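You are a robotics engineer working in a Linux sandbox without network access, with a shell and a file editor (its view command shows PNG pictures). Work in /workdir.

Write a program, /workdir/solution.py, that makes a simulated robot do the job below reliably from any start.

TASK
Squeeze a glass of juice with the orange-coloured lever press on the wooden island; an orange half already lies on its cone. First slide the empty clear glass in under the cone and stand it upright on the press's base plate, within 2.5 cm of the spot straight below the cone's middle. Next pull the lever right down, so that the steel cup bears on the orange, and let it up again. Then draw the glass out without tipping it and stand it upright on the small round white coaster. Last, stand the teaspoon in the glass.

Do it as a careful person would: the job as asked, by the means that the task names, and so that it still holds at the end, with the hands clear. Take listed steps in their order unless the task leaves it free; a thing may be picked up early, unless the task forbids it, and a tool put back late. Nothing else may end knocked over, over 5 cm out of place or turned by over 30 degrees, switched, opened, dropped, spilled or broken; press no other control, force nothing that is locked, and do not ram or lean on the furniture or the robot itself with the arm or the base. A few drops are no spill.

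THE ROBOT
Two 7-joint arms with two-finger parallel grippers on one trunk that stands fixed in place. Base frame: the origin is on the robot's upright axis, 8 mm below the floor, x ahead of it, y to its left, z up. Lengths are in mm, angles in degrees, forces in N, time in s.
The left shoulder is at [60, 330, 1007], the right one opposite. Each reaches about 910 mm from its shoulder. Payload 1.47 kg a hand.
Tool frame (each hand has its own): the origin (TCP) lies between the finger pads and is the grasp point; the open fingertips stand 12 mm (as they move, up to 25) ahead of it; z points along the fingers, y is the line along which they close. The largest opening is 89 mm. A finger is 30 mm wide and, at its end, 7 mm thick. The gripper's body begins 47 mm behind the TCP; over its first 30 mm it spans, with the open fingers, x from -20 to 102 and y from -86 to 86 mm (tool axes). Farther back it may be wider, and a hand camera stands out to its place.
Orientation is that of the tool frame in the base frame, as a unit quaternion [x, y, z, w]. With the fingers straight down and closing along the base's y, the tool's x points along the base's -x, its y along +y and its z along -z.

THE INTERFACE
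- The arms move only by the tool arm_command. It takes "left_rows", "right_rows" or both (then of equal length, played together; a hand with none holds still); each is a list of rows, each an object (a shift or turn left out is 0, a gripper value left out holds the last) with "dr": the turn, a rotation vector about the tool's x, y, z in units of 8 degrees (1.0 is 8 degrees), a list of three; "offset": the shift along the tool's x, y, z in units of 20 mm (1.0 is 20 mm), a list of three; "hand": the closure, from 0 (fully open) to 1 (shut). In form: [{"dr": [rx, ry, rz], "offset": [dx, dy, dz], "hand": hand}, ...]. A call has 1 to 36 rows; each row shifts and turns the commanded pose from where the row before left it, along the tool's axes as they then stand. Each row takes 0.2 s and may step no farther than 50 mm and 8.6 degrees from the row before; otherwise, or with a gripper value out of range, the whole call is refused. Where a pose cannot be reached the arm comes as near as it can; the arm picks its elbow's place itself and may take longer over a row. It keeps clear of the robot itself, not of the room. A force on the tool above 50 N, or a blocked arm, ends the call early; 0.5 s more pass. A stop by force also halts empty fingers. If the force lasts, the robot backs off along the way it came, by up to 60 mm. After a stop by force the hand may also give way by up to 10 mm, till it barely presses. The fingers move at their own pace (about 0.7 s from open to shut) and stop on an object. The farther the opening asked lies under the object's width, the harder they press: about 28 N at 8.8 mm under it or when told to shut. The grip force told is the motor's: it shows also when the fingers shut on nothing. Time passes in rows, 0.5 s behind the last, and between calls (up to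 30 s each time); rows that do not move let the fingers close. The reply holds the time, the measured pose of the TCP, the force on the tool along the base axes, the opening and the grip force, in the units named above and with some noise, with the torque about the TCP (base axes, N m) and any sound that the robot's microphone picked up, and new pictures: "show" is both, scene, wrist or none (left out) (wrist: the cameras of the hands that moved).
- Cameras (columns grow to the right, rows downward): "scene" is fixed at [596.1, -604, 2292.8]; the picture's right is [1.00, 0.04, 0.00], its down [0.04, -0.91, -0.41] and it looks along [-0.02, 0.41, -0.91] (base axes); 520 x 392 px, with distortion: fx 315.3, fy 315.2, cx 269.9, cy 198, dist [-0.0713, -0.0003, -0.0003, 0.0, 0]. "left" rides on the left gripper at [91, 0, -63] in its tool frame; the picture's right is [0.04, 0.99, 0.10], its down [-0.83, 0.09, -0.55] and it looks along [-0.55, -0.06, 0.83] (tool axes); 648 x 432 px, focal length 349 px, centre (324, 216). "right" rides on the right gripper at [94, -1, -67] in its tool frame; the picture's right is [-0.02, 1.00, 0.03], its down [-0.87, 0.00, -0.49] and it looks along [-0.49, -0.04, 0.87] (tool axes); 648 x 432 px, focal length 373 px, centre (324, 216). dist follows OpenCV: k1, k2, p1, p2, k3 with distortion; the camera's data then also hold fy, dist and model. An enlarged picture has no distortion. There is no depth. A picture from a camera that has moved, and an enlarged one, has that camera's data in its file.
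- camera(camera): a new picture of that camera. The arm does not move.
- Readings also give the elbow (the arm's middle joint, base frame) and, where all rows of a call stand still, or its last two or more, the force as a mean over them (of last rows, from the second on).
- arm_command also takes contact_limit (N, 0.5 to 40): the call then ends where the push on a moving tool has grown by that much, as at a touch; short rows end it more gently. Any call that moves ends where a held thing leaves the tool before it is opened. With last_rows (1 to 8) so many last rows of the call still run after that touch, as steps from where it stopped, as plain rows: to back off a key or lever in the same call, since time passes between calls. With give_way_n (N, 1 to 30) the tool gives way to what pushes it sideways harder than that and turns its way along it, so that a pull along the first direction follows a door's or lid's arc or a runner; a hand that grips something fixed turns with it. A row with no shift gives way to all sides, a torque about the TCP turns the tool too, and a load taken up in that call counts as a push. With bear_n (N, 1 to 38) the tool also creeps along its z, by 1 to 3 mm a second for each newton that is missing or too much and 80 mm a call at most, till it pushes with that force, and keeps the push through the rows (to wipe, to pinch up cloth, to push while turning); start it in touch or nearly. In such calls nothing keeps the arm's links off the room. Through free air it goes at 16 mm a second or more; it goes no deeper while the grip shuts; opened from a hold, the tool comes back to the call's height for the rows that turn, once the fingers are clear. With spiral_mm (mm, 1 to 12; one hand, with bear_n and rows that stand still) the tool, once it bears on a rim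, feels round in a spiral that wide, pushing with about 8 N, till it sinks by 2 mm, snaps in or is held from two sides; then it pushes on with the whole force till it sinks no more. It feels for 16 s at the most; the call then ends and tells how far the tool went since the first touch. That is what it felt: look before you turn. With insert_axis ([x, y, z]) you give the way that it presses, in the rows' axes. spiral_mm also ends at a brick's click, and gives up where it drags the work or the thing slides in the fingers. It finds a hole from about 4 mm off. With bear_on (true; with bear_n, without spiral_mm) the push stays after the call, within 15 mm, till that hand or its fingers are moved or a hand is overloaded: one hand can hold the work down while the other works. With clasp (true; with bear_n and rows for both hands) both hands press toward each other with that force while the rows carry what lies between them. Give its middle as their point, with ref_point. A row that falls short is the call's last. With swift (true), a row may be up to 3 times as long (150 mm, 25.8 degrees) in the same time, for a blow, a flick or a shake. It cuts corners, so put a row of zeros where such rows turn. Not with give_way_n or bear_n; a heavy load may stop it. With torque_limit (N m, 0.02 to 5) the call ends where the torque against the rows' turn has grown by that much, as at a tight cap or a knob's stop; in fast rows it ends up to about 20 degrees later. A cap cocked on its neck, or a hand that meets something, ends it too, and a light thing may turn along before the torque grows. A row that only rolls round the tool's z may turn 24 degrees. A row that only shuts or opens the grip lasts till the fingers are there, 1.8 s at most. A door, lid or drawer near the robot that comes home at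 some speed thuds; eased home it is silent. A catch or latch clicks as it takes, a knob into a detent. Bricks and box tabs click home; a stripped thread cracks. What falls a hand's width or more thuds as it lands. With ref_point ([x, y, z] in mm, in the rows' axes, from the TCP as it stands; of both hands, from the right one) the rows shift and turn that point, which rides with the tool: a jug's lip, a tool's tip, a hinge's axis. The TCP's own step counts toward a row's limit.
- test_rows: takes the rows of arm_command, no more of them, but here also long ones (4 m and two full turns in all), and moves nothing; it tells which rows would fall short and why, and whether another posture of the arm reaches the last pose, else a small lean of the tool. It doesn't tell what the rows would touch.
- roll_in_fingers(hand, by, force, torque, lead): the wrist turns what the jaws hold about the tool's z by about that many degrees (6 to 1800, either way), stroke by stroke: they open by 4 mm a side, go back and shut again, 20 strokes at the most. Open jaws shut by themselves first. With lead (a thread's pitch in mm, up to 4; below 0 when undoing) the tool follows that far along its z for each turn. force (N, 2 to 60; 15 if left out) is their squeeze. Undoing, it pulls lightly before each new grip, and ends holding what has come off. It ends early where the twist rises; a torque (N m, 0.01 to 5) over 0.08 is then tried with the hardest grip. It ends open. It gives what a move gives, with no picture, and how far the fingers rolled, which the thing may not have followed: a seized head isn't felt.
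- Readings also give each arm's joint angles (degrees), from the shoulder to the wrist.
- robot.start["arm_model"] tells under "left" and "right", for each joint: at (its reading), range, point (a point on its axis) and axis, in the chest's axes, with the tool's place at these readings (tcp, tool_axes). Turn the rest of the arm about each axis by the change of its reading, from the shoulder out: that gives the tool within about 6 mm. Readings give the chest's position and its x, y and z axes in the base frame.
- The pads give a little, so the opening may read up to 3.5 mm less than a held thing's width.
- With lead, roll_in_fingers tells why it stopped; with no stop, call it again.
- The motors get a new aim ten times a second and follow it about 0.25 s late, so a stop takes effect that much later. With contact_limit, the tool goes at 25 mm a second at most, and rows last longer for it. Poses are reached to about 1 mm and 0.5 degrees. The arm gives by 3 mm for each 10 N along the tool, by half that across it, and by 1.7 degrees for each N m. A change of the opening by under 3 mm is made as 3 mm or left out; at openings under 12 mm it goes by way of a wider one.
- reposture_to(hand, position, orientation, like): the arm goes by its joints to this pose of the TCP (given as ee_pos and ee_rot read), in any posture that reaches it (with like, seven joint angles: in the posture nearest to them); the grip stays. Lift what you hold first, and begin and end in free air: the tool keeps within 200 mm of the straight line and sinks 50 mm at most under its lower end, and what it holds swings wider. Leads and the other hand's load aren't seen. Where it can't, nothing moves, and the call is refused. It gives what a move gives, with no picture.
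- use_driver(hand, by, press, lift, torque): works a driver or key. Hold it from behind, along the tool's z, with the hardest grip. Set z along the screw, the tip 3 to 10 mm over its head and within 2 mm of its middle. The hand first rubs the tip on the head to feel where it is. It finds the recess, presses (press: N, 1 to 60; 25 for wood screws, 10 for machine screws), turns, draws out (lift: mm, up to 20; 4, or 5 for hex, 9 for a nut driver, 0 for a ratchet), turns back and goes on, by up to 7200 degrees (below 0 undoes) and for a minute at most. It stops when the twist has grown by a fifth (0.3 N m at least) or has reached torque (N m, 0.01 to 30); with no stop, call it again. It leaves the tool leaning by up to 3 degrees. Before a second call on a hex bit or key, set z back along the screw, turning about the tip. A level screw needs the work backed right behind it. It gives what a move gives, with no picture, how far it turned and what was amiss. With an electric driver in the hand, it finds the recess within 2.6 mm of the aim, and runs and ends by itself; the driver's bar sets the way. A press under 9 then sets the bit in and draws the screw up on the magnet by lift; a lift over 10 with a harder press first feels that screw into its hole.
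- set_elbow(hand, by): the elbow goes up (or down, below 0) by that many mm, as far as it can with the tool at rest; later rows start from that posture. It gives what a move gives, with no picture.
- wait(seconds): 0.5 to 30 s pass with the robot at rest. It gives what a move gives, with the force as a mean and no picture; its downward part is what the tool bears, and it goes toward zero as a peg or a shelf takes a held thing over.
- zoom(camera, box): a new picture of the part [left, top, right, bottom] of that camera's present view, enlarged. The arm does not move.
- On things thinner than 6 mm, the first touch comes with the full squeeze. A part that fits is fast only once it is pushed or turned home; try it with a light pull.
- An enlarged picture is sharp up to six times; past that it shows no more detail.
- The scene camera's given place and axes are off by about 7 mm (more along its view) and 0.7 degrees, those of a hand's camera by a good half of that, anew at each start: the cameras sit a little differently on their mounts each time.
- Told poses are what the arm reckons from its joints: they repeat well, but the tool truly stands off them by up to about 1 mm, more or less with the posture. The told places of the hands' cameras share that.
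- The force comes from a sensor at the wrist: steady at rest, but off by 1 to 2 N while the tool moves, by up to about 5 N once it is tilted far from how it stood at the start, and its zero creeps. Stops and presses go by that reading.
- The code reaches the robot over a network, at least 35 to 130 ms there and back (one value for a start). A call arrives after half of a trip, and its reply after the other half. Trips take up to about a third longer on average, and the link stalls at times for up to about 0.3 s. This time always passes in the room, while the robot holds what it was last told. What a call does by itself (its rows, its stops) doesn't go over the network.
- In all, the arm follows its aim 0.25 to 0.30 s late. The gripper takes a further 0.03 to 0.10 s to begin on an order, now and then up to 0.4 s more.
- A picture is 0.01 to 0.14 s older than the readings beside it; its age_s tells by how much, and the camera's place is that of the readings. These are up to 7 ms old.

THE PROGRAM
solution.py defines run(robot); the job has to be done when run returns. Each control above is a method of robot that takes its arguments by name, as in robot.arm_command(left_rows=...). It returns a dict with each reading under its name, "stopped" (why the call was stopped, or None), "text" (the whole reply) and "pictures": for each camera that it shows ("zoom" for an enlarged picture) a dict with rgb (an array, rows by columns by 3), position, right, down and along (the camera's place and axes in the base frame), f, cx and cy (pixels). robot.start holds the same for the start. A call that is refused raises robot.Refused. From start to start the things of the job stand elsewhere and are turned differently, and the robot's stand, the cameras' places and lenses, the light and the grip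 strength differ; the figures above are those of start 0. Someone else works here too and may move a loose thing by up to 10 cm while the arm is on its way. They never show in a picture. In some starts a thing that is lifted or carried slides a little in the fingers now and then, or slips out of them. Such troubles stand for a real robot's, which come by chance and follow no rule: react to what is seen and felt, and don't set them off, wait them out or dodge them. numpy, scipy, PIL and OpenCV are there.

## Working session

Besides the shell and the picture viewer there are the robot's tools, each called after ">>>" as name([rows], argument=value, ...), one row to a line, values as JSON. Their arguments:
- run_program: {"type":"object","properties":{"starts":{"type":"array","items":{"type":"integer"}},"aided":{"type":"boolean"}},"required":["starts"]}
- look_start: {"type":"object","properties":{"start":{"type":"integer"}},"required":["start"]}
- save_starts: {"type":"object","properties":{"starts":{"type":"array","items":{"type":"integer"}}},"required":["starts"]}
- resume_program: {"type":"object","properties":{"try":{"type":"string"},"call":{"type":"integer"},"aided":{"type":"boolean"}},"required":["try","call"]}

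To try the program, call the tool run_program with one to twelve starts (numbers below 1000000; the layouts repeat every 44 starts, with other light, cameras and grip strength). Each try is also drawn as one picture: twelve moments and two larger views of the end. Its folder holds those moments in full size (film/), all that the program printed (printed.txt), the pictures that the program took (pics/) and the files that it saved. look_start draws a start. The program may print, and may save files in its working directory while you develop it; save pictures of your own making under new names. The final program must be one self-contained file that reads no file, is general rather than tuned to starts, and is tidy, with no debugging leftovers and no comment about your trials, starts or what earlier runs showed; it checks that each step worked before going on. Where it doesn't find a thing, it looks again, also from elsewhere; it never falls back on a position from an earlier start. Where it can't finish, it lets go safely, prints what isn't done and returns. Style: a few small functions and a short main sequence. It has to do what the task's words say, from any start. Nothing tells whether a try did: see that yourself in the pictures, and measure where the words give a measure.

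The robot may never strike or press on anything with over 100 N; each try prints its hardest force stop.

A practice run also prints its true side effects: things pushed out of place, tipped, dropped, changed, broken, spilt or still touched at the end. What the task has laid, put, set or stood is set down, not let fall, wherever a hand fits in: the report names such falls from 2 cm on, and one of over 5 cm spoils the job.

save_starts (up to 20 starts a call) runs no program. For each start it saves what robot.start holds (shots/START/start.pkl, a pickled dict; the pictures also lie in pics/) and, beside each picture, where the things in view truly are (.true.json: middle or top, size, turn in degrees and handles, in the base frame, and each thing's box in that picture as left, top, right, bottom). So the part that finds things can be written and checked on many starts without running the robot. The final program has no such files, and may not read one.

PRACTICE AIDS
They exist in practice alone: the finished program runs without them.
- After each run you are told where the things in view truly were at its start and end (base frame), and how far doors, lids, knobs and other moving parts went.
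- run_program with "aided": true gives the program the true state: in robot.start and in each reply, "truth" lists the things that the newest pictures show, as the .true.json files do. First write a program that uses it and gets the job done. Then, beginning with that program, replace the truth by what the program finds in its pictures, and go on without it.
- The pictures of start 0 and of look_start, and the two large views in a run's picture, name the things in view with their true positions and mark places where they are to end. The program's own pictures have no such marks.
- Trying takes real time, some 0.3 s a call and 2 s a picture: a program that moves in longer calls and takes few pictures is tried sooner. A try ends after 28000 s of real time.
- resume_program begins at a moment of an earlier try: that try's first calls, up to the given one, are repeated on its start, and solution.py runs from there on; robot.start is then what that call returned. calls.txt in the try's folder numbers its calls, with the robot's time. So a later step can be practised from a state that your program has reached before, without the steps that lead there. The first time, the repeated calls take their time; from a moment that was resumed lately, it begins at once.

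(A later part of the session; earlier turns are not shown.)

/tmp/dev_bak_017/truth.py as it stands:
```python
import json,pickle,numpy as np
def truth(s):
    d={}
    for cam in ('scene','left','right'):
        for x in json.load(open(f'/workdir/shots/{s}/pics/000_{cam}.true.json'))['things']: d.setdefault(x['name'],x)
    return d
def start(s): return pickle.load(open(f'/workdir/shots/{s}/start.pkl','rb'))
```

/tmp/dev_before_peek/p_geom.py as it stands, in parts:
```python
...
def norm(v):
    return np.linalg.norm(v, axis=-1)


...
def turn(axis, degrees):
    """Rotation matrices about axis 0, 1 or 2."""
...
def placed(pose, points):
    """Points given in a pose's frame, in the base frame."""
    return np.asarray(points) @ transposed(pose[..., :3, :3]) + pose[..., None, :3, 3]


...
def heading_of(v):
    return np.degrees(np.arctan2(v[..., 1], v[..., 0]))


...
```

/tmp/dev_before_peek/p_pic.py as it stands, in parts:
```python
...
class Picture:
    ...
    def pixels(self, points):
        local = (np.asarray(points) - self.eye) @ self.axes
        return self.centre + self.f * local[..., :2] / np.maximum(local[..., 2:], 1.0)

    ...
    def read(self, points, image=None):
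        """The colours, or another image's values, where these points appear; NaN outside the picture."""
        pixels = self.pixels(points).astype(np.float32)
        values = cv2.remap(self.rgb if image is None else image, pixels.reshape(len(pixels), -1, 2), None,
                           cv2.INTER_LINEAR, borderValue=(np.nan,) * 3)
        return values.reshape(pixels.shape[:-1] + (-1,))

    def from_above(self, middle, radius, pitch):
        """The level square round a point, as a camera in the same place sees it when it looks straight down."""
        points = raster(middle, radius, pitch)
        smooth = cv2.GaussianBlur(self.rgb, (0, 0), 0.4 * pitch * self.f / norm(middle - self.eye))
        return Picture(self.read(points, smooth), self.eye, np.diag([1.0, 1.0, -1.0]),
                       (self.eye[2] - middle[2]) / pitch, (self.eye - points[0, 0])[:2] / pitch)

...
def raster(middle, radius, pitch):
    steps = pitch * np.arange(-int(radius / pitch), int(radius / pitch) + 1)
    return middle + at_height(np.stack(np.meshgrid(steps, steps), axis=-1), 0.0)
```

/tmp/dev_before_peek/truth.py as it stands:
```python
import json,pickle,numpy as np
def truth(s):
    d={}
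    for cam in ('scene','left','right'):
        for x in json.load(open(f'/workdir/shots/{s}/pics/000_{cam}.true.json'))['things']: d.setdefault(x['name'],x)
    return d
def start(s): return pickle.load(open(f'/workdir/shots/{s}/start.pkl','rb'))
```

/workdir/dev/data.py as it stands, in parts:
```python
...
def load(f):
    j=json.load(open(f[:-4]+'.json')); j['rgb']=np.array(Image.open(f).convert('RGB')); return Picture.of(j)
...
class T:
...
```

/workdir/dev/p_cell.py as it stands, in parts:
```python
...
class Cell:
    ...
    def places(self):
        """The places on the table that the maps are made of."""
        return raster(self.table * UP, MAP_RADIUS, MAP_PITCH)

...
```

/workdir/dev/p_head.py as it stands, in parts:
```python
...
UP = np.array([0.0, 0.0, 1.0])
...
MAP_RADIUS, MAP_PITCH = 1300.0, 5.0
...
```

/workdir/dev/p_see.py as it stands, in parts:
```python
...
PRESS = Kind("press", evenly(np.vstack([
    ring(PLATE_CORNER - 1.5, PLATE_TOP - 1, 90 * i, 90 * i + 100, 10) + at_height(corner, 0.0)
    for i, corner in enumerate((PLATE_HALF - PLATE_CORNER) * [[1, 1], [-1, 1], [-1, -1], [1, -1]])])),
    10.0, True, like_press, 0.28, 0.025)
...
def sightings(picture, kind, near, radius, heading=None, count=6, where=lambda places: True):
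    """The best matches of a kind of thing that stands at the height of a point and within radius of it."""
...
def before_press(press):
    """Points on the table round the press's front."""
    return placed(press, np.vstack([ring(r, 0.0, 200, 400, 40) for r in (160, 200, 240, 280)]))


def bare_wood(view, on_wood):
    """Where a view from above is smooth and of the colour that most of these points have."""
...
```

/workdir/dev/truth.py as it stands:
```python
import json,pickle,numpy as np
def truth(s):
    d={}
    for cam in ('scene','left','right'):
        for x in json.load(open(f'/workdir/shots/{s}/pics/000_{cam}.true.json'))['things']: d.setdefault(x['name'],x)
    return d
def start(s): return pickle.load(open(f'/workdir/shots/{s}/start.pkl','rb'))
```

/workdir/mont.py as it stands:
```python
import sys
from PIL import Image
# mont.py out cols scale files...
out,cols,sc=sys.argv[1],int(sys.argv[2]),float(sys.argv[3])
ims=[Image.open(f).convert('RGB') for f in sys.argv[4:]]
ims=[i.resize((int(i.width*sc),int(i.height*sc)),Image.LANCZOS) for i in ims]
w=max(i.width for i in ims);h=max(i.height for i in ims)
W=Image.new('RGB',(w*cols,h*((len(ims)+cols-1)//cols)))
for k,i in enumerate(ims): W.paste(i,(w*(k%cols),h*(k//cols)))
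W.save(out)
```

>>> run_program(starts=[49,59,56,63,44,58,67,93,62,48,92,94], aided=true)

```text
start 49: the program ran to its end; ended at 449 s after 279 calls; force stops 0; side effects: none; picture: runs/024_start49/film.png
truly, at the start (base frame, mm): juice glass middle [373.0, -460.0, 942.0], turned -131.0 degrees; citrus press cup stand top [650.0, -248.0, 918.0], turned 108.0 degrees; citrus press lever middle [743.0, -252.0, 1414.0], turned to -0.0 degrees (shut 0.0, open 85.0); coaster middle [306.0, -579.0, 903.0], turned -129.0 degrees; teaspoon middle [383.0, -719.0, 903.0], turned -4.0 degrees; juice glass top [373.0, -460.0, 909.0], turned -131.0 degrees; citrus press cup middle [656.0, -246.0, 1193.0], slid to 0.0 (shut 0.0, open 78.0); orange half middle [650.0, -248.0, 1090.0], turned 38.0 degrees; rice beaker middle [544.0, -559.0, 951.0], turned 67.0 degrees; citrus press middle [669.0, -242.0, 1088.0], turned -72.0 degrees
truly, at the end (base frame, mm): juice glass middle [306.0, -579.0, 948.0], turned -172.0 degrees; citrus press cup stand top [650.0, -248.0, 918.0], turned 108.0 degrees; citrus press lever middle [743.0, -252.0, 1414.0], turned to -0.0 degrees (shut 0.0, open 85.0); coaster middle [306.0, -579.0, 903.0], turned -129.0 degrees; teaspoon middle [302.0, -568.0, 966.0], turned -70.0 degrees; juice glass top [306.0, -579.0, 915.0], turned -172.0 degrees
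truly, parts that move: citrus press lever turns from 0 (shut) to 85 (open) degrees: -0 at the start, -0 to 84.8 on the way, -0 at the end; citrus press cup slides from 0 (shut) to 78 (open) mm: 0 at the start, 0 to 76.8 on the way, 0 at the end; utensil drawer slides from 0 (shut) to 360 (open) mm: 66.3 at the start, 66.3 to 66.3 on the way, 66.3 at the end; kitchen scale tare button slides from 0 (shut) to 2 (open) mm: -0 at the start, -0 to -0 on the way, -0 at the end; dial turns from 0 (shut) to 355 (open) degrees: 0 at the start, 0 to 0 on the way, 0 at the end; mixer whisk turns from 0 (shut) to 180 (open) degrees: -0 at the start, -0 to -0 on the way, -0 at the end; wrap drawer slides from 0 (shut) to 360 (open) mm: 0 at the start, 0 to 0 on the way, 0 at the end; spice drawer slides from 0 (shut) to 360 (open) mm: 0 at the start, 0 to 0 on the way, 0 at the end
Trouble: the glass didn't get through
Trouble: the right arm stopped: stopped in row 11 (right hand): the held thing left the tool; the commanded pose is now the measured one
The job is done.

start 59: the program ran to its end; ended at 423 s after 246 calls; force stops 0; side effects: none; picture: runs/024_start59/film.png
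truly, at the start (base frame, mm): juice glass middle [499.0, -665.0, 949.0], turned 47.0 degrees; citrus press cup stand top [652.0, -535.0, 923.0], turned 112.0 degrees; citrus press lever middle [745.0, -532.0, 1418.0], turned to -0.0 degrees (shut 0.0, open 85.0); coaster middle [220.0, -826.0, 907.0], turned 166.0 degrees; teaspoon middle [94.0, -900.0, 908.0], turned 144.0 degrees; juice glass top [499.0, -665.0, 913.0], turned 47.0 degrees; citrus press cup middle [658.0, -533.0, 1197.0], slid to 0.0 (shut 0.0, open 78.0); orange half middle [652.0, -535.0, 1095.0], turned 42.0 degrees
truly, at the end (base frame, mm): juice glass middle [222.0, -825.0, 955.0], turned 7.0 degrees; citrus press cup stand top [652.0, -535.0, 923.0], turned 112.0 degrees; citrus press lever middle [745.0, -532.0, 1418.0], turned to -0.0 degrees (shut 0.0, open 85.0); coaster middle [220.0, -826.0, 907.0], turned 166.0 degrees; teaspoon middle [242.0, -828.0, 978.0], turned 162.0 degrees; juice glass top [222.0, -825.0, 919.0], turned 7.0 degrees
truly, parts that move: citrus press lever turns from 0 (shut) to 85 (open) degrees: -0 at the start, -0 to 85 on the way, -0 at the end; citrus press cup slides from 0 (shut) to 78 (open) mm: 0 at the start, 0 to 77 on the way, 0 at the end; spice drawer slides from 0 (shut) to 360 (open) mm: 0 at the start, 0 to 0 on the way, 0 at the end; cutlery drawer slides from 0 (shut) to 360 (open) mm: 0 at the start, 0 to 0 on the way, 0 at the end; baking drawer slides from 0 (shut) to 360 (open) mm: 71.4 at the start, 71.4 to 71.4 on the way, 71.4 at the end; kitchen scale tare button slides from 0 (shut) to 2 (open) mm: -0 at the start, -0 to -0 on the way, -0 at the end; utensil drawer slides from 0 (shut) to 360 (open) mm: 0 at the start,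 0 to 0 on the way, 0 at the end; wrap drawer slides from 0 (shut) to 360 (open) mm: 0 at the start, 0 to 0 on the way, 0 at the end
The job is done.

start 56: the program ran to its end; ended at 399 s after 243 calls; force stops 0; side effects: none; picture: runs/024_start56/film.png
truly, at the start (base frame, mm): juice glass middle [331.0, -538.0, 935.0], turned 180.0 degrees; citrus press cup stand top [733.0, -268.0, 910.0], turned 133.0 degrees; citrus press lever middle [818.0, -232.0, 1406.0], turned to -0.0 degrees (shut 0.0, open 85.0); coaster middle [506.0, -713.0, 895.0], turned 162.0 degrees; teaspoon middle [205.0, -676.0, 895.0], turned 92.0 degrees; juice glass top [331.0, -538.0, 901.0], turned 180.0 degrees; citrus press cup middle [737.0, -264.0, 1185.0], slid to 0.0 (shut 0.0, open 78.0); orange half middle [733.0, -268.0, 1082.0], turned 63.0 degrees
truly, at the end (base frame, mm): juice glass middle [505.0, -713.0, 941.0], turned -113.0 degrees; citrus press cup stand top [733.0, -268.0, 910.0], turned 133.0 degrees; citrus press lever middle [818.0, -232.0, 1406.0], turned to -0.0 degrees (shut 0.0, open 85.0); coaster middle [506.0, -713.0, 895.0], turned 162.0 degrees; teaspoon middle [509.0, -725.0, 959.0], turned 104.0 degrees; juice glass top [505.0, -713.0, 907.0], turned -113.0 degrees
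truly, parts that move: citrus press lever turns from 0 (shut) to 85 (open) degrees: -0 at the start, -0 to 85 on the way, -0 at the end; citrus press cup slides from 0 (shut) to 78 (open) mm: 0 at the start, 0 to 77 on the way, 0 at the end; utensil drawer slides from 0 (shut) to 360 (open) mm: 31.7 at the start, 31.7 to 31.7 on the way, 31.7 at the end; spice drawer slides from 0 (shut) to 360 (open) mm: 0 at the start, 0 to 0 on the way, 0 at the end; kitchen scale tare button slides from 0 (shut) to 2 (open) mm: -0 at the start, -0 to -0 on the way, -0 at the end; cutlery drawer slides from 0 (shut) to 360 (open) mm: 32.1 at the start, 32.1 to 32.1 on the way, 32.1 at the end; wrap drawer slides from 0 (shut) to 360 (open) mm: 0 at the start, 0 to 0 on the way, 0 at the end
The job is done.

start 63: the program ran to its end; ended at 389 s after 252 calls; force stops 0; side effects: none; picture: runs/024_start63/film.png
truly, at the start (base frame, mm): juice glass middle [369.0, -580.0, 948.0], turned 38.0 degrees; citrus press cup stand top [635.0, -460.0, 924.0], turned 127.0 degrees; citrus press lever middle [724.0, -433.0, 1420.0], turned to -0.0 degrees (shut 0.0, open 85.0); coaster middle [304.0, -722.0, 909.0], turned 118.0 degrees; teaspoon middle [194.0, -955.0, 909.0], turned 65.0 degrees; juice glass top [369.0, -580.0, 914.0], turned 38.0 degrees; citrus press cup middle [640.0, -456.0, 1199.0], slid to 0.0 (shut 0.0, open 78.0); orange half middle [635.0, -460.0, 1096.0], turned 57.0 degrees; citrus press middle [651.0, -448.0, 1093.0], turned -53.0 degrees
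truly, at the end (base frame, mm): juice glass middle [307.0, -721.0, 954.0], turned 8.0 degrees; citrus press cup stand top [635.0, -460.0, 924.0], turned 127.0 degrees; citrus press lever middle [724.0, -433.0, 1420.0], turned to -0.0 degrees (shut 0.0, open 85.0); coaster middle [304.0, -722.0, 909.0], turned 118.0 degrees; teaspoon middle [315.0, -712.0, 971.0], turned -134.0 degrees; juice glass top [307.0, -721.0, 920.0], turned 8.0 degrees
truly, parts that move: citrus press lever turns from 0 (shut) to 85 (open) degrees: -0 at the start, -0 to 85 on the way, -0 at the end; citrus press cup slides from 0 (shut) to 78 (open) mm: 0 at the start, 0 to 77 on the way, 0 at the end; utensil drawer slides from 0 (shut) to 360 (open) mm: 0 at the start, 0 to 0 on the way, 0 at the end; kitchen scale tare button slides from 0 (shut) to 2 (open) mm: -0 at the start, -0 to -0 on the way, -0 at the end; spice drawer slides from 0 (shut) to 360 (open) mm: 0 at the start, 0 to 0 on the way, 0 at the end; dial turns from 0 (shut) to 355 (open) degrees: 0 at the start, 0 to 0 on the way, 0 at the end; mixer whisk turns from 0 (shut) to 180 (open) degrees: -0 at the start, -0 to -0 on the way, -0 at the end; wrap drawer slides from 0 (shut) to 360 (open) mm: 71.9 at the start, 71.9 to 71.9 on the way, 71.9 at the end
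The job is done.

start 44: the program ran to its end; ended at 402 s after 245 calls; force stops 0; side effects: none; picture: runs/024_start44/film.png
truly, at the start (base frame, mm): juice glass middle [665.0, -199.0, 950.0], turned 23.0 degrees; citrus press cup stand top [618.0, 92.0, 926.0], turned 143.0 degrees; citrus press lever middle [696.0, 143.0, 1421.0], turned to -0.0 degrees (shut 0.0, open 85.0); coaster middle [728.0, -521.0, 910.0], turned -15.0 degrees; teaspoon middle [597.0, -607.0, 911.0], turned -90.0 degrees; juice glass top [665.0, -199.0, 916.0], turned 23.0 degrees; citrus press cup middle [622.0, 97.0, 1200.0], slid to 0.0 (shut 0.0, open 78.0); orange half middle [618.0, 92.0, 1098.0], turned 73.0 degrees; citrus press middle [630.0, 109.0, 1095.0], turned -37.0 degrees
truly, at the end (base frame, mm): juice glass middle [733.0, -519.0, 956.0], turned -23.0 degrees; citrus press cup stand top [618.0, 92.0, 926.0], turned 143.0 degrees; citrus press lever middle [696.0, 143.0, 1421.0], turned to -0.0 degrees (shut 0.0, open 85.0); coaster middle [728.0, -521.0, 910.0], turned -15.0 degrees; teaspoon middle [715.0, -523.0, 978.0], turned 14.0 degrees; juice glass top [733.0, -519.0, 922.0], turned -23.0 degrees
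truly, parts that move: citrus press lever turns from 0 (shut) to 85 (open) degrees: -0 at the start, -0 to 85 on the way, -0 at the end; citrus press cup slides from 0 (shut) to 78 (open) mm: 0 at the start, 0 to 77 on the way, 0 at the end; cutlery drawer slides from 0 (shut) to 360 (open) mm: 0 at the start, 0 to 0 on the way, 0 at the end; spice drawer slides from 0 (shut) to 360 (open) mm: 26.7 at the start, 26.7 to 26.7 on the way, 26.7 at the end; kitchen scale tare button slides from 0 (shut) to 2 (open) mm: -0 at the start, -0 to -0 on the way, -0 at the end; utensil drawer slides from 0 (shut) to 360 (open) mm: 64.9 at the start, 64.9 to 64.9 on the way, 64.9 at the end
The job is done.

start 58: the program ran to its end; ended at 424 s after 254 calls; force stops 0; side effects: none; picture: runs/024_start58/film.png
truly, at the start (base frame, mm): juice glass middle [485.0, -616.0, 952.0], turned 89.0 degrees; citrus press cup stand top [691.0, -336.0, 925.0], turned 103.0 degrees; citrus press lever middle [782.0, -348.0, 1420.0], turned to -0.0 degrees (shut 0.0, open 85.0); coaster middle [409.0, -805.0, 910.0], turned -101.0 degrees; teaspoon middle [278.0, -581.0, 910.0], turned 15.0 degrees; juice glass top [485.0, -616.0, 916.0], turned 89.0 degrees; citrus press cup middle [697.0, -334.0, 1200.0], slid to 0.0 (shut 0.0, open 78.0); orange half middle [691.0, -336.0, 1097.0], turned 33.0 degrees
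truly, at the end (base frame, mm): juice glass middle [410.0, -808.0, 957.0], turned 74.0 degrees; citrus press cup stand top [690.0, -336.0, 925.0], turned 103.0 degrees; citrus press lever middle [782.0, -348.0, 1420.0], turned to -0.0 degrees (shut 0.0, open 85.0); coaster middle [409.0, -805.0, 910.0], turned -101.0 degrees; teaspoon middle [410.0, -820.0, 977.0], turned 88.0 degrees
truly, parts that move: citrus press lever turns from 0 (shut) to 85 (open) degrees: -0 at the start, -0 to 85 on the way, -0 at the end; citrus press cup slides from 0 (shut) to 78 (open) mm: 0 at the start, 0 to 77 on the way, 0 at the end; cutlery drawer slides from 0 (shut) to 360 (open) mm: 0 at the start, 0 to 0 on the way, 0 at the end; utensil drawer slides from 0 (shut) to 360 (open) mm: 44.3 at the start, 44.3 to 44.3 on the way, 44.3 at the end; wrap drawer slides from 0 (shut) to 360 (open) mm: 44.4 at the start, 44.4 to 44.4 on the way, 44.4 at the end; spice drawer slides from 0 (shut) to 360 (open) mm: 0 at the start, 0 to 0 on the way, 0 at the end; kitchen scale tare button slides from 0 (shut) to 2 (open) mm: -0 at the start, -0 to -0 on the way, -0 at the end
Trouble: the right arm stopped: stopped in row 12 (right hand): the held thing left the tool; the commanded pose is now the measured one
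The job is done.

start 67: the program ran to its end; ended at 355 s after 210 calls; force stops 0; side effects: none; picture: runs/024_start67/film.png
truly, at the start (base frame, mm): juice glass middle [420.0, -481.0, 940.0], turned -157.0 degrees; citrus press cup stand top [649.0, -306.0, 915.0], turned 103.0 degrees; citrus press lever middle [741.0, -318.0, 1411.0], turned to -0.0 degrees (shut 0.0, open 85.0); coaster middle [467.0, -823.0, 900.0], turned 86.0 degrees; teaspoon middle [251.0, -678.0, 900.0], turned -168.0 degrees; citrus press cup middle [655.0, -305.0, 1190.0], slid to 0.0 (shut 0.0, open 78.0); orange half middle [649.0, -306.0, 1087.0], turned 33.0 degrees; citrus press middle [669.0, -302.0, 1085.0], turned -77.0 degrees
truly, at the end (base frame, mm): juice glass middle [464.0, -820.0, 945.0], turned 123.0 degrees; citrus press cup stand top [649.0, -306.0, 915.0], turned 103.0 degrees; citrus press lever middle [741.0, -318.0, 1411.0], turned to -0.0 degrees (shut 0.0, open 85.0); coaster middle [467.0, -823.0, 900.0], turned 86.0 degrees; teaspoon middle [475.0, -823.0, 963.0], turned 162.0 degrees
truly, parts that move: citrus press lever turns from 0 (shut) to 85 (open) degrees: -0 at the start, -0 to 85 on the way, -0 at the end; citrus press cup slides from 0 (shut) to 78 (open) mm: 0 at the start, 0 to 77 on the way, 0 at the end; spice drawer slides from 0 (shut) to 360 (open) mm: 0 at the start, 0 to 0 on the way, 0 at the end; kitchen scale tare button slides from 0 (shut) to 2 (open) mm: -0 at the start, -0 to -0 on the way, -0 at the end
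The job is done.

start 93: the program ran to its end; ended at 179 s after 103 calls; force stops 0; side effects: none; picture: runs/024_start93/film.png
truly, at the start (base frame, mm): juice glass middle [373.0, -460.0, 942.0], turned -131.0 degrees; citrus press cup stand top [650.0, -248.0, 918.0], turned 108.0 degrees; citrus press lever middle [743.0, -252.0, 1414.0], turned to -0.0 degrees (shut 0.0, open 85.0); coaster middle [306.0, -579.0, 903.0], turned -129.0 degrees; teaspoon middle [383.0, -719.0, 903.0], turned -4.0 degrees; citrus press cup middle [656.0, -246.0, 1193.0], slid to 0.0 (shut 0.0, open 78.0); orange half middle [650.0, -248.0, 1090.0], turned 38.0 degrees; rice beaker middle [544.0, -559.0, 951.0], turned 67.0 degrees; citrus press middle [669.0, -242.0, 1088.0], turned -72.0 degrees
truly, at the end (base frame, mm): juice glass middle [373.0, -460.0, 942.0], turned -131.0 degrees; citrus press cup stand top [650.0, -248.0, 918.0], turned 108.0 degrees; citrus press lever middle [743.0, -252.0, 1414.0], turned to -0.0 degrees (shut 0.0, open 85.0); coaster middle [306.0, -579.0, 903.0], turned -129.0 degrees; teaspoon middle [383.0, -719.0, 903.0], turned -4.0 degrees
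truly, parts that move: citrus press lever turns from 0 (shut) to 85 (open) degrees: -0 at the start, -0 to -0 on the way, -0 at the end; citrus press cup slides from 0 (shut) to 78 (open) mm: 0 at the start, 0 to 0 on the way, 0 at the end; kitchen scale tare button slides from 0 (shut) to 2 (open) mm: -0 at the start, -0 to -0 on the way, -0 at the end; utensil drawer slides from 0 (shut) to 360 (open) mm: 66.3 at the start, 66.3 to 66.3 on the way, 66.3 at the end; mixer whisk turns from 0 (shut) to 180 (open) degrees: -0 at the start, -0 to -0 on the way, -0 at the end
Trouble: the fingers don't find the table
Trouble: the fingers don't find the table
Trouble: the fingers don't find the table
Trouble: the fingers don't find the table
Not done: feeling the table's height, measuring the press's place, standing the glass under the cone, squeezing the orange, measuring the coaster's place, standing the glass on the coaster, standing the spoon in the glass

start 62: the program ran to its end; ended at 468 s after 257 calls; force stops 0; side effects: none; picture: runs/024_start62/film.png
truly, at the start (base frame, mm): juice glass middle [731.0, -219.0, 944.0], turned 160.0 degrees; citrus press cup stand top [711.0, 215.0, 920.0], turned 140.0 degrees; citrus press lever middle [791.0, 261.0, 1415.0], turned to -0.0 degrees (shut 0.0, open 85.0); coaster middle [600.0, -392.0, 905.0], turned -46.0 degrees; teaspoon middle [780.0, -318.0, 905.0], turned -17.0 degrees; juice glass top [731.0, -219.0, 910.0], turned 160.0 degrees; citrus press cup middle [715.0, 219.0, 1195.0], slid to 0.0 (shut 0.0, open 78.0); orange half middle [711.0, 215.0, 1092.0], turned 70.0 degrees
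truly, at the end (base frame, mm): juice glass middle [599.0, -392.0, 949.0], turned 149.0 degrees; citrus press cup stand top [711.0, 215.0, 920.0], turned 140.0 degrees; citrus press lever middle [792.0, 261.0, 1415.0], turned to -0.0 degrees (shut 0.0, open 85.0); coaster middle [600.0, -392.0, 905.0], turned -46.0 degrees; teaspoon middle [599.0, -392.0, 974.0], turned 14.0 degrees; juice glass top [599.0, -392.0, 916.0], turned 149.0 degrees
truly, parts that move: citrus press lever turns from 0 (shut) to 85 (open) degrees: -0 at the start, -0 to 85 on the way, -0 at the end; citrus press cup slides from 0 (shut) to 78 (open) mm: 0 at the start, 0 to 77 on the way, 0 at the end; cutlery drawer slides from 0 (shut) to 360 (open) mm: 51.5 at the start, 51.5 to 51.5 on the way, 51.5 at the end; kitchen scale tare button slides from 0 (shut) to 2 (open) mm: -0 at the start, -0 to -0 on the way, -0 at the end; utensil drawer slides from 0 (shut) to 360 (open) mm: 0 at the start, 0 to 0 on the way, 0 at the end; spice drawer slides from 0 (shut) to 360 (open) mm: 0 at the start, 0 to 0 on the way, 0 at the end
Trouble: the right hand got no proper grip
Trouble: the right arm stopped: stopped in row 3 (right hand): the held thing left the tool; the commanded pose is now the measured one
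The job is done.

start 48: the program ran to its end; ended at 361 s after 226 calls; force stops 0; side effects: none; picture: runs/024_start48/film.png
truly, at the start (base frame, mm): juice glass middle [351.0, 118.0, 932.0], turned 92.0 degrees; citrus press cup stand top [488.0, 343.0, 908.0], turned 156.0 degrees; citrus press lever middle [552.0, 409.0, 1404.0], turned to -0.0 degrees (shut 0.0, open 85.0); coaster middle [544.0, -225.0, 893.0], turned 30.0 degrees; teaspoon middle [540.0, 2.0, 893.0], turned 159.0 degrees; juice glass top [351.0, 118.0, 899.0], turned 92.0 degrees; citrus press cup middle [490.0, 349.0, 1183.0], slid to 0.0 (shut 0.0, open 78.0); orange half middle [488.0, 343.0, 1080.0], turned 86.0 degrees; citrus press middle [496.0, 361.0, 1078.0], turned -24.0 degrees
truly, at the end (base frame, mm): juice glass middle [540.0, -222.0, 938.0], turned 30.0 degrees; citrus press cup stand top [488.0, 343.0, 908.0], turned 156.0 degrees; citrus press lever middle [552.0, 409.0, 1404.0], turned to -0.0 degrees (shut 0.0, open 85.0); coaster middle [544.0, -225.0, 893.0], turned 30.0 degrees; teaspoon middle [543.0, -234.0, 957.0], turned 100.0 degrees; juice glass top [540.0, -222.0, 905.0], turned 30.0 degrees
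truly, parts that move: citrus press lever turns from 0 (shut) to 85 (open) degrees: -0 at the start, -0 to 85 on the way, -0 at the end; citrus press cup slides from 0 (shut) to 78 (open) mm: 0 at the start, 0 to 77 on the way, 0 at the end; cutlery drawer slides from 0 (shut) to 360 (open) mm: 0 at the start, 0 to 0 on the way, 0 at the end; utensil drawer slides from 0 (shut) to 360 (open) mm: 52.2 at the start, 52.2 to 52.2 on the way, 52.2 at the end; spice drawer slides from 0 (shut) to 360 (open) mm: 0 at the start, 0 to 0 on the way, 0 at the end; wrap drawer slides from 0 (shut) to 360 (open) mm: 0 at the start, 0 to 0 on the way, 0 at the end; kitchen scale tare button slides from 0 (shut) to 2 (open) mm: -0 at the start, -0 to -0 on the way, -0 at the end; baking drawer slides from 0 (shut) to 360 (open) mm: 0 at the start, 0 to 0 on the way, 0 at the end
The job is done.

start 92: the program ran to its end; ended at 386 s after 234 calls; force stops 0; side effects: none; picture: runs/024_start92/film.png
truly, at the start (base frame, mm): juice glass middle [351.0, 118.0, 932.0], turned 92.0 degrees; citrus press cup stand top [488.0, 343.0, 908.0], turned 156.0 degrees; citrus press lever middle [552.0, 409.0, 1404.0], turned to -0.0 degrees (shut 0.0, open 85.0); coaster middle [544.0, -225.0, 893.0], turned 30.0 degrees; teaspoon middle [540.0, 2.0, 893.0], turned 159.0 degrees; juice glass top [351.0, 118.0, 899.0], turned 92.0 degrees; citrus press cup middle [490.0, 349.0, 1183.0], slid to 0.0 (shut 0.0, open 78.0); orange half middle [488.0, 343.0, 1080.0], turned 86.0 degrees; citrus press middle [496.0, 361.0, 1078.0], turned -24.0 degrees
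truly, at the end (base frame, mm): juice glass middle [542.0, -222.0, 938.0], turned 92.0 degrees; citrus press cup stand top [488.0, 343.0, 908.0], turned 156.0 degrees; citrus press lever middle [552.0, 409.0, 1404.0], turned to -0.0 degrees (shut 0.0, open 85.0); coaster middle [544.0, -225.0, 893.0], turned 30.0 degrees; teaspoon middle [544.0, -233.0, 956.0], turned 98.0 degrees
truly, parts that move: citrus press lever turns from 0 (shut) to 85 (open) degrees: -0 at the start, -0 to 85 on the way, -0 at the end; citrus press cup slides from 0 (shut) to 78 (open) mm: 0 at the start, 0 to 77 on the way, 0 at the end; cutlery drawer slides from 0 (shut) to 360 (open) mm: 0 at the start, 0 to 0 on the way, 0 at the end; utensil drawer slides from 0 (shut) to 360 (open) mm: 52.2 at the start, 52.2 to 52.2 on the way, 52.2 at the end; wrap drawer slides from 0 (shut) to 360 (open) mm: 0 at the start, 0 to 0 on the way, 0 at the end; spice drawer slides from 0 (shut) to 360 (open) mm: 0 at the start, 0 to 0 on the way, 0 at the end; kitchen scale tare button slides from 0 (shut) to 2 (open) mm: -0 at the start, -0 to -0 on the way, -0 at the end; baking drawer slides from 0 (shut) to 360 (open) mm: 0 at the start, 0 to 0 on the way, 0 at the end
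The job is done.

start 94: the program ran to its end; ended at 385 s after 228 calls; force stops 0; side effects: none; picture: runs/024_start94/film.png
truly, at the start (base frame, mm): juice glass middle [557.0, 100.0, 950.0], turned -40.0 degrees; citrus press cup stand top [741.0, 335.0, 925.0], turned 172.0 degrees; citrus press lever middle [784.0, 417.0, 1421.0], turned to -0.0 degrees (shut 0.0, open 85.0); coaster middle [673.0, -245.0, 910.0], turned 77.0 degrees; teaspoon middle [677.0, -32.0, 910.0], turned 7.0 degrees; juice glass top [557.0, 100.0, 916.0], turned -40.0 degrees; citrus press cup middle [741.0, 341.0, 1200.0], slid to 0.0 (shut 0.0, open 78.0); orange half middle [741.0, 335.0, 1097.0], turned 102.0 degrees
truly, at the end (base frame, mm): juice glass middle [680.0, -243.0, 956.0], turned -94.0 degrees; citrus press cup stand top [741.0, 335.0, 925.0], turned 172.0 degrees; citrus press lever middle [784.0, 417.0, 1421.0], turned to -0.0 degrees (shut 0.0, open 85.0); coaster middle [673.0, -245.0, 910.0], turned 77.0 degrees; teaspoon middle [682.0, -242.0, 981.0], turned -98.0 degrees; juice glass top [680.0, -243.0, 922.0], turned -94.0 degrees
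truly, parts that move: citrus press lever turns from 0 (shut) to 85 (open) degrees: -0 at the start, -0 to 85 on the way, -0 at the end; citrus press cup slides from 0 (shut) to 78 (open) mm: 0 at the start, 0 to 77 on the way, 0 at the end; spice drawer slides from 0 (shut) to 360 (open) mm: 0 at the start, 0 to 0 on the way, 0 at the end; utensil drawer slides from 0 (shut) to 360 (open) mm: 0 at the start, 0 to 0 on the way, 0 at the end; wrap drawer slides from 0 (shut) to 360 (open) mm: 0 at the start, 0 to 0 on the way, 0 at the end; kitchen scale tare button slides from 0 (shut) to 2 (open) mm: -0 at the start, -0 to -0 on the way, -0 at the end
The job is done.
```

```bash
cd /workdir; cat > true.py <<'E'
import sys,re,glob,ast,numpy as np
for d in sorted(glob.glob(f'/workdir/runs/{sys.argv[1]}_start*')):
    out=[]
    for l in open(d+'/log.txt'):
        if l.startswith('TRUE'):
            t={}
            for x in ast.literal_eval(l[5:]) or []: t.setdefault(x['name'],x)
            g=t.get('juice glass')
            if not g or 'centre' not in g: out.append('?'); continue
            c=[(np.hypot(*(np.array(t[k].get('top',t[k].get('centre')))[:2]-g['centre'][:2])),k[-7:]) for k in ('citrus press cup stand','coaster') if k in t]
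            out.append('%s %.0f tilt %s'%(min(c)[1],min(c)[0],g.get('tilt',0)) if c else '-')
    print(d.split('start')[1],out)
E
python3 true.py 024; grep -v "^park\|see " runs/024_start93/log.txt | cut -c1-150
```

```text
44 ['p stand 4 tilt 0', 'coaster 5 tilt 0']
48 ['p stand 1 tilt 0', 'coaster 5 tilt 0']
49 ['coaster 138 tilt 0', 'p stand 5 tilt 0', 'coaster 0 tilt 0']
56 ['p stand 5 tilt 0', 'coaster 1 tilt 0']
58 ['p stand 9 tilt 0', 'coaster 3 tilt 0']
59 ['p stand 2 tilt 0', 'coaster 2 tilt 0']
62 ['p stand 2 tilt 0', 'coaster 1 tilt 0']
63 ['p stand 0 tilt 0', 'coaster 3 tilt 0']
67 ['p stand 3 tilt 0', 'coaster 4 tilt 0']
92 ['p stand 4 tilt 0', 'coaster 4 tilt 0']
93 []
94 ['p stand 6 tilt 0', 'coaster 7 tilt 0']
STEP look_at_blind_spot 39.0
plan view_motion left 0.9 400 [-0.35, 0.08, -0.12, -0.72, 0.18, 0.95]
STEP look_at_blind_spot 55.2
plan view_motion right 0.7 400 [0.41, -0.05, 0.38, -0.8, -0.06, 0.32]
STEP touch_table 69.8
camera left [ 2.  -0.8  7.1] 0.28
camera right [-0.3 -0.8 -5.3] 0.42
plan touch_motion right 0.6 400 [0.84, -0.53, -0.23, -0.43, 0.85, -0.17]
table 875.3 [0.  0.2 0.1]
   above [ 354.5 -210.3 1024.7] w 36.1 F [-0.1  0.1  0.2]
TROUBLE the fingers don't find the table
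STEP touch_table 98.6
camera left [-0.1 -0.1  0.2] 0.30
camera right [ 0.3  0.9 -0. ] 0.41
plan touch_motion right 0.6 400 [0.84, 0.99, -0.13, -0.47, -0.95, -0.65]
table 876.9 [-0.1  0.2  0.2]
   above [ 354.  -210.6 1026.5] w 35.7 F [0.1 0.1 0.1]
TROUBLE the fingers don't find the table
STEP touch_table 127.4
camera left [ 0.  -0.  -0.1] 0.29
camera right [-0.5 -0.3  0.3] 0.42
plan touch_motion right 0.6 400 [0.8, 0.53, -0.23, -0.99, -0.29, 0.95]
table 877.7 [-0.1 -0.1  0.2]
   above [ 354.1 -209.8 1026.6] w 36.1 F [-0.1 -0.2 -0.2]
TROUBLE the fingers don't find the table
STEP touch_table 155.1
camera left [0.  0.1 0. ] 0.29
camera right [ 0.1 -0.4 -0.4] 0.41
plan touch_motion right 0.6 400 [0.84, -0.21, 0.3, -0.95, -0.12, -0.16]
table 879.7 [-0.1 -0.1  0.4]
   above [ 354.  -210.1 1028.2] w 35.7 F [-0.2  0.2 -0.2]
TROUBLE the fingers don't find the table
```

```bash
cd /workdir && python3 mont.py /tmp/a.png 4 1.3 runs/024_start93/map{1,2,4,5}.png
```

```text
(no output)
```

View /tmp/a.png

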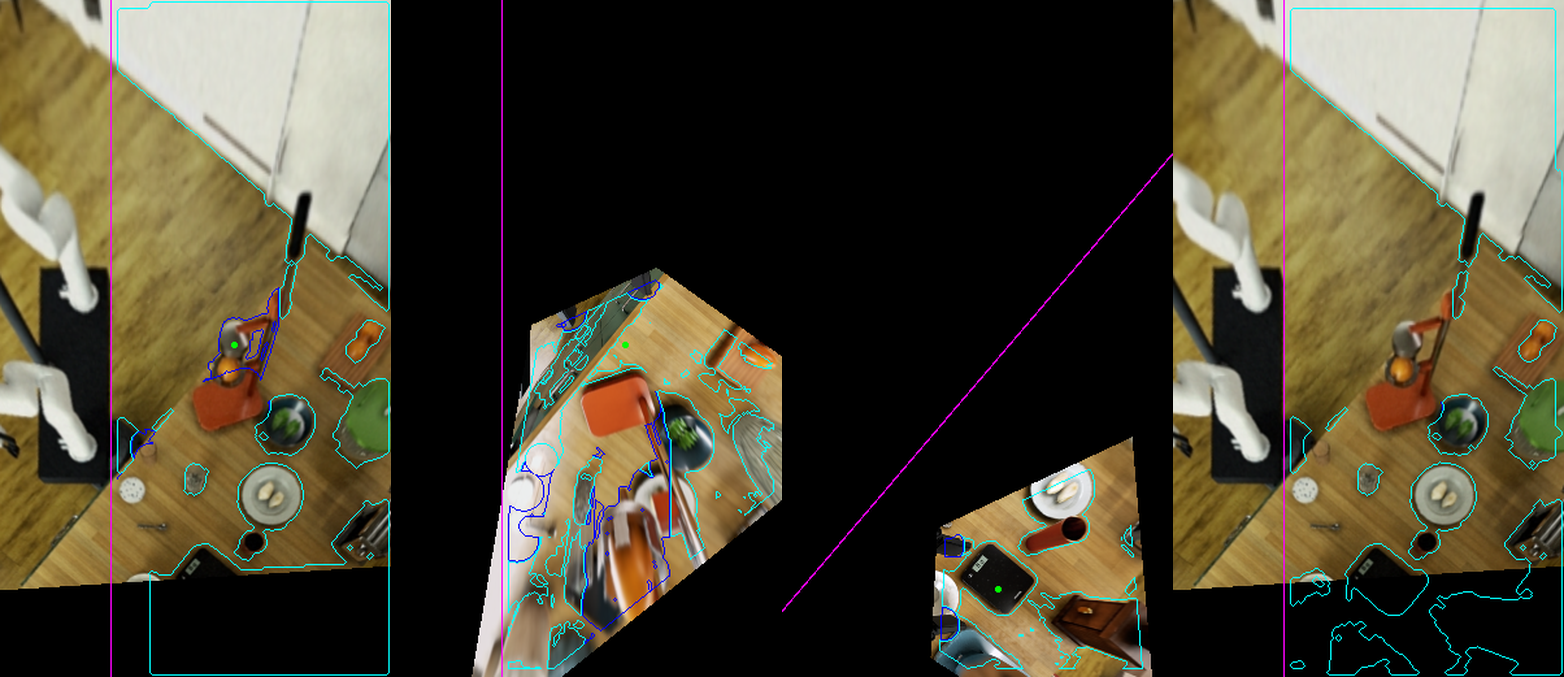

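```bash
cd /workdir && export OMP_NUM_THREADS=1 && cat > dev/t_edge.py <<'E'
exec(open('/workdir/dev/data.py').read())
import pickle
cv2.setNumThreads(1)
DECK=np.array([[175,445,740],[175,-445,740],[-120,-445,740],[-120,445,740]],float)
H=np.arange(-75,75,0.5); D=np.arange(180,900,8)
def votes(p,table,press,mask=True):
    view=p.from_above(table*UP,MAP_RADIUS,MAP_PITCH); places=raster(table*UP,MAP_RADIUS,MAP_PITCH)
    strong=(norm(view.edges)>0.3)&(norm(places-press[:3,3])<1000)
    if mask:
        on=view.eye+(places-view.eye)*(view.eye[2]-730)/(view.eye[2]-table)
        strong&=~((on[...,0]<215)&(abs(on[...,1])<485))
    points,edges=places[strong],view.edges[strong]; wood=bare_wood(view,before_press(press)).astype(float); V=[]
    for h in H:
        inward=turn(2,h)[:,0]
        behind=sum(ndimage.map_coordinates(wood,view.pixels(points+d*inward).T[::-1],order=0) for d in (25,50,90))
        v,_=np.histogram(points@inward,D,weights=-behind*(edges@turn(2,2*h)[:2,0])); v[D[1:]>press[:3,3]@inward-70]=0; V.append(v)
    return np.array(V)
out={}
for n in list(range(32))+list(range(44,76))+list(range(88,96)):
    t=T(n); p=load(f'/workdir/shots/{n}/pics/000_scene.png')
    mid=placed(t.press,[[0,20,0]])[0]; s=max(sightings(p,PRESS,mid,60,heading_of(t.press[:3,0]),2),key=lambda s:s.score); p.eye+=mid-s.place
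    out[n]=[votes(p,t.table,t.press,False),votes(p,t.table,t.press)]
pickle.dump(out,open('/tmp/edge.pkl','wb'))
E
python3 dev/t_edge.py 2>/dev/null; cat > /tmp/e2.py <<'E'
exec(open('/workdir/dev/data.py').read())
out=pickle.load(open('/tmp/edge.pkl','rb'));H=np.arange(-75,75,0.5); D=np.arange(180,900,8)[:-1]+4
C=np.array([[175,445,0],[175,-445,0]])
deck=np.array([(C@turn(2,h)[:,0]).max() for h in H])
for n,(a,b) in out.items():
    t=T(n);V=out[n%44][1]; i,j=np.unravel_index(V.argmax(),V.shape); h,d=H[i],D[j]; inw=turn(2,h)[:,0]
    foot=t.glass-(t.glass@inw-d)*inw
    dd=np.array([foot@turn(2,x)[:,0] for x in H])
    ok=(abs(H-h)[:,None]<6)&(abs(D[None]-dd[:,None])<35)
    c=np.where(D[None]>deck[:,None],b,0)
    r=[x[~ok].max()/x[ok].max() for x in (a,b,c)]
    if n<32: print(n,'h',h,'gap %.0f'%(d-deck[i]),'press %.0f min %.0f'%(t.press[:3,3]@inw-d,min(p@inw-d for p in (t.glass,t.coaster,t.spoon_mid))),end=' | ')
    if max(r)>0.6:
        k=np.unravel_index(np.where(ok,0,c).argmax(),c.shape)
        print('\n  ',n,np.round(r,2).tolist(),'%.0f'%c[ok].max(),'wrong dh %.0f dd %.0f'%(H[k[0]]-h,D[k[1]]-dd[k[0]]))
E
python3 /tmp/e2.py
```

```text
0 h -0.5 gap 237 press 201 min 186 | 
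   0 [0.84, 0.38, 0.38] 593 wrong dh 6 dd -31
1 h -3.5 gap 222 press 137 min 53 | 2 h 4.0 gap 218 press 270 min 52 | 3 h 0.0 gap 233 press 200 min 98 | 4 h 4.0 gap 98 press 207 min 54 | 5 h -40.0 gap 100 press 137 min 61 | 6 h -5.0 gap 275 press 221 min 58 | 7 h -1.0 gap 337 press 188 min 95 | 8 h -6.5 gap 56 press 194 min 88 | 9 h -5.0 gap 91 press 204 min 89 | 10 h -7.0 gap 76 press 276 min 95 | 11 h 3.0 gap 338 press 193 min 75 | 12 h -44.0 gap 69 press 209 min 108 | 13 h -4.5 gap 103 press 247 min 110 | 14 h -41.5 gap 126 press 188 min 41 | 15 h -51.5 gap 151 press 217 min 155 | 16 h -4.5 gap 287 press 161 min 31 | 17 h 2.5 gap 278 press 199 min 72 | 18 h -4.5 gap 335 press 148 min 85 | 19 h -46.0 gap 134 press 196 min 98 | 20 h 0.0 gap 353 press 135 min 82 | 
   20 [0.62, 0.54, 0.54] 512 wrong dh 6 dd -165
21 h -4.5 gap 95 press 158 min 57 | 22 h -4.0 gap 258 press 211 min 28 | 23 h -42.5 gap 130 press 125 min 75 | 24 h -5.5 gap 95 press 194 min 45 | 25 h -4.0 gap 98 press 261 min 104 | 26 h 2.0 gap 346 press 215 min 62 | 27 h 3.0 gap 370 press 210 min 153 | 28 h 2.0 gap 186 press 286 min 69 | 29 h 4.0 gap 314 press 212 min 98 | 30 h 1.0 gap 345 press 195 min 31 | 31 h 6.0 gap 115 press 164 min 56 | 
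   52 [0.74, 0.37, 0.3] 430 wrong dh 4 dd 80

   59 [0.89, 0.32, 0.32] 583 wrong dh 5 dd -52

   60 [0.62, 0.37, 0.37] 634 wrong dh -4 dd -43

   62 [0.65, 0.39, 0.39] 703 wrong dh -2 dd -39

   67 [0.65, 0.65, 0.65] 483 wrong dh 20 dd -40

   68 [0.69, 0.69, 0.57] 287 wrong dh -8 dd -22

   75 [0.75, 0.45, 0.45] 419 wrong dh -6 dd -34
```

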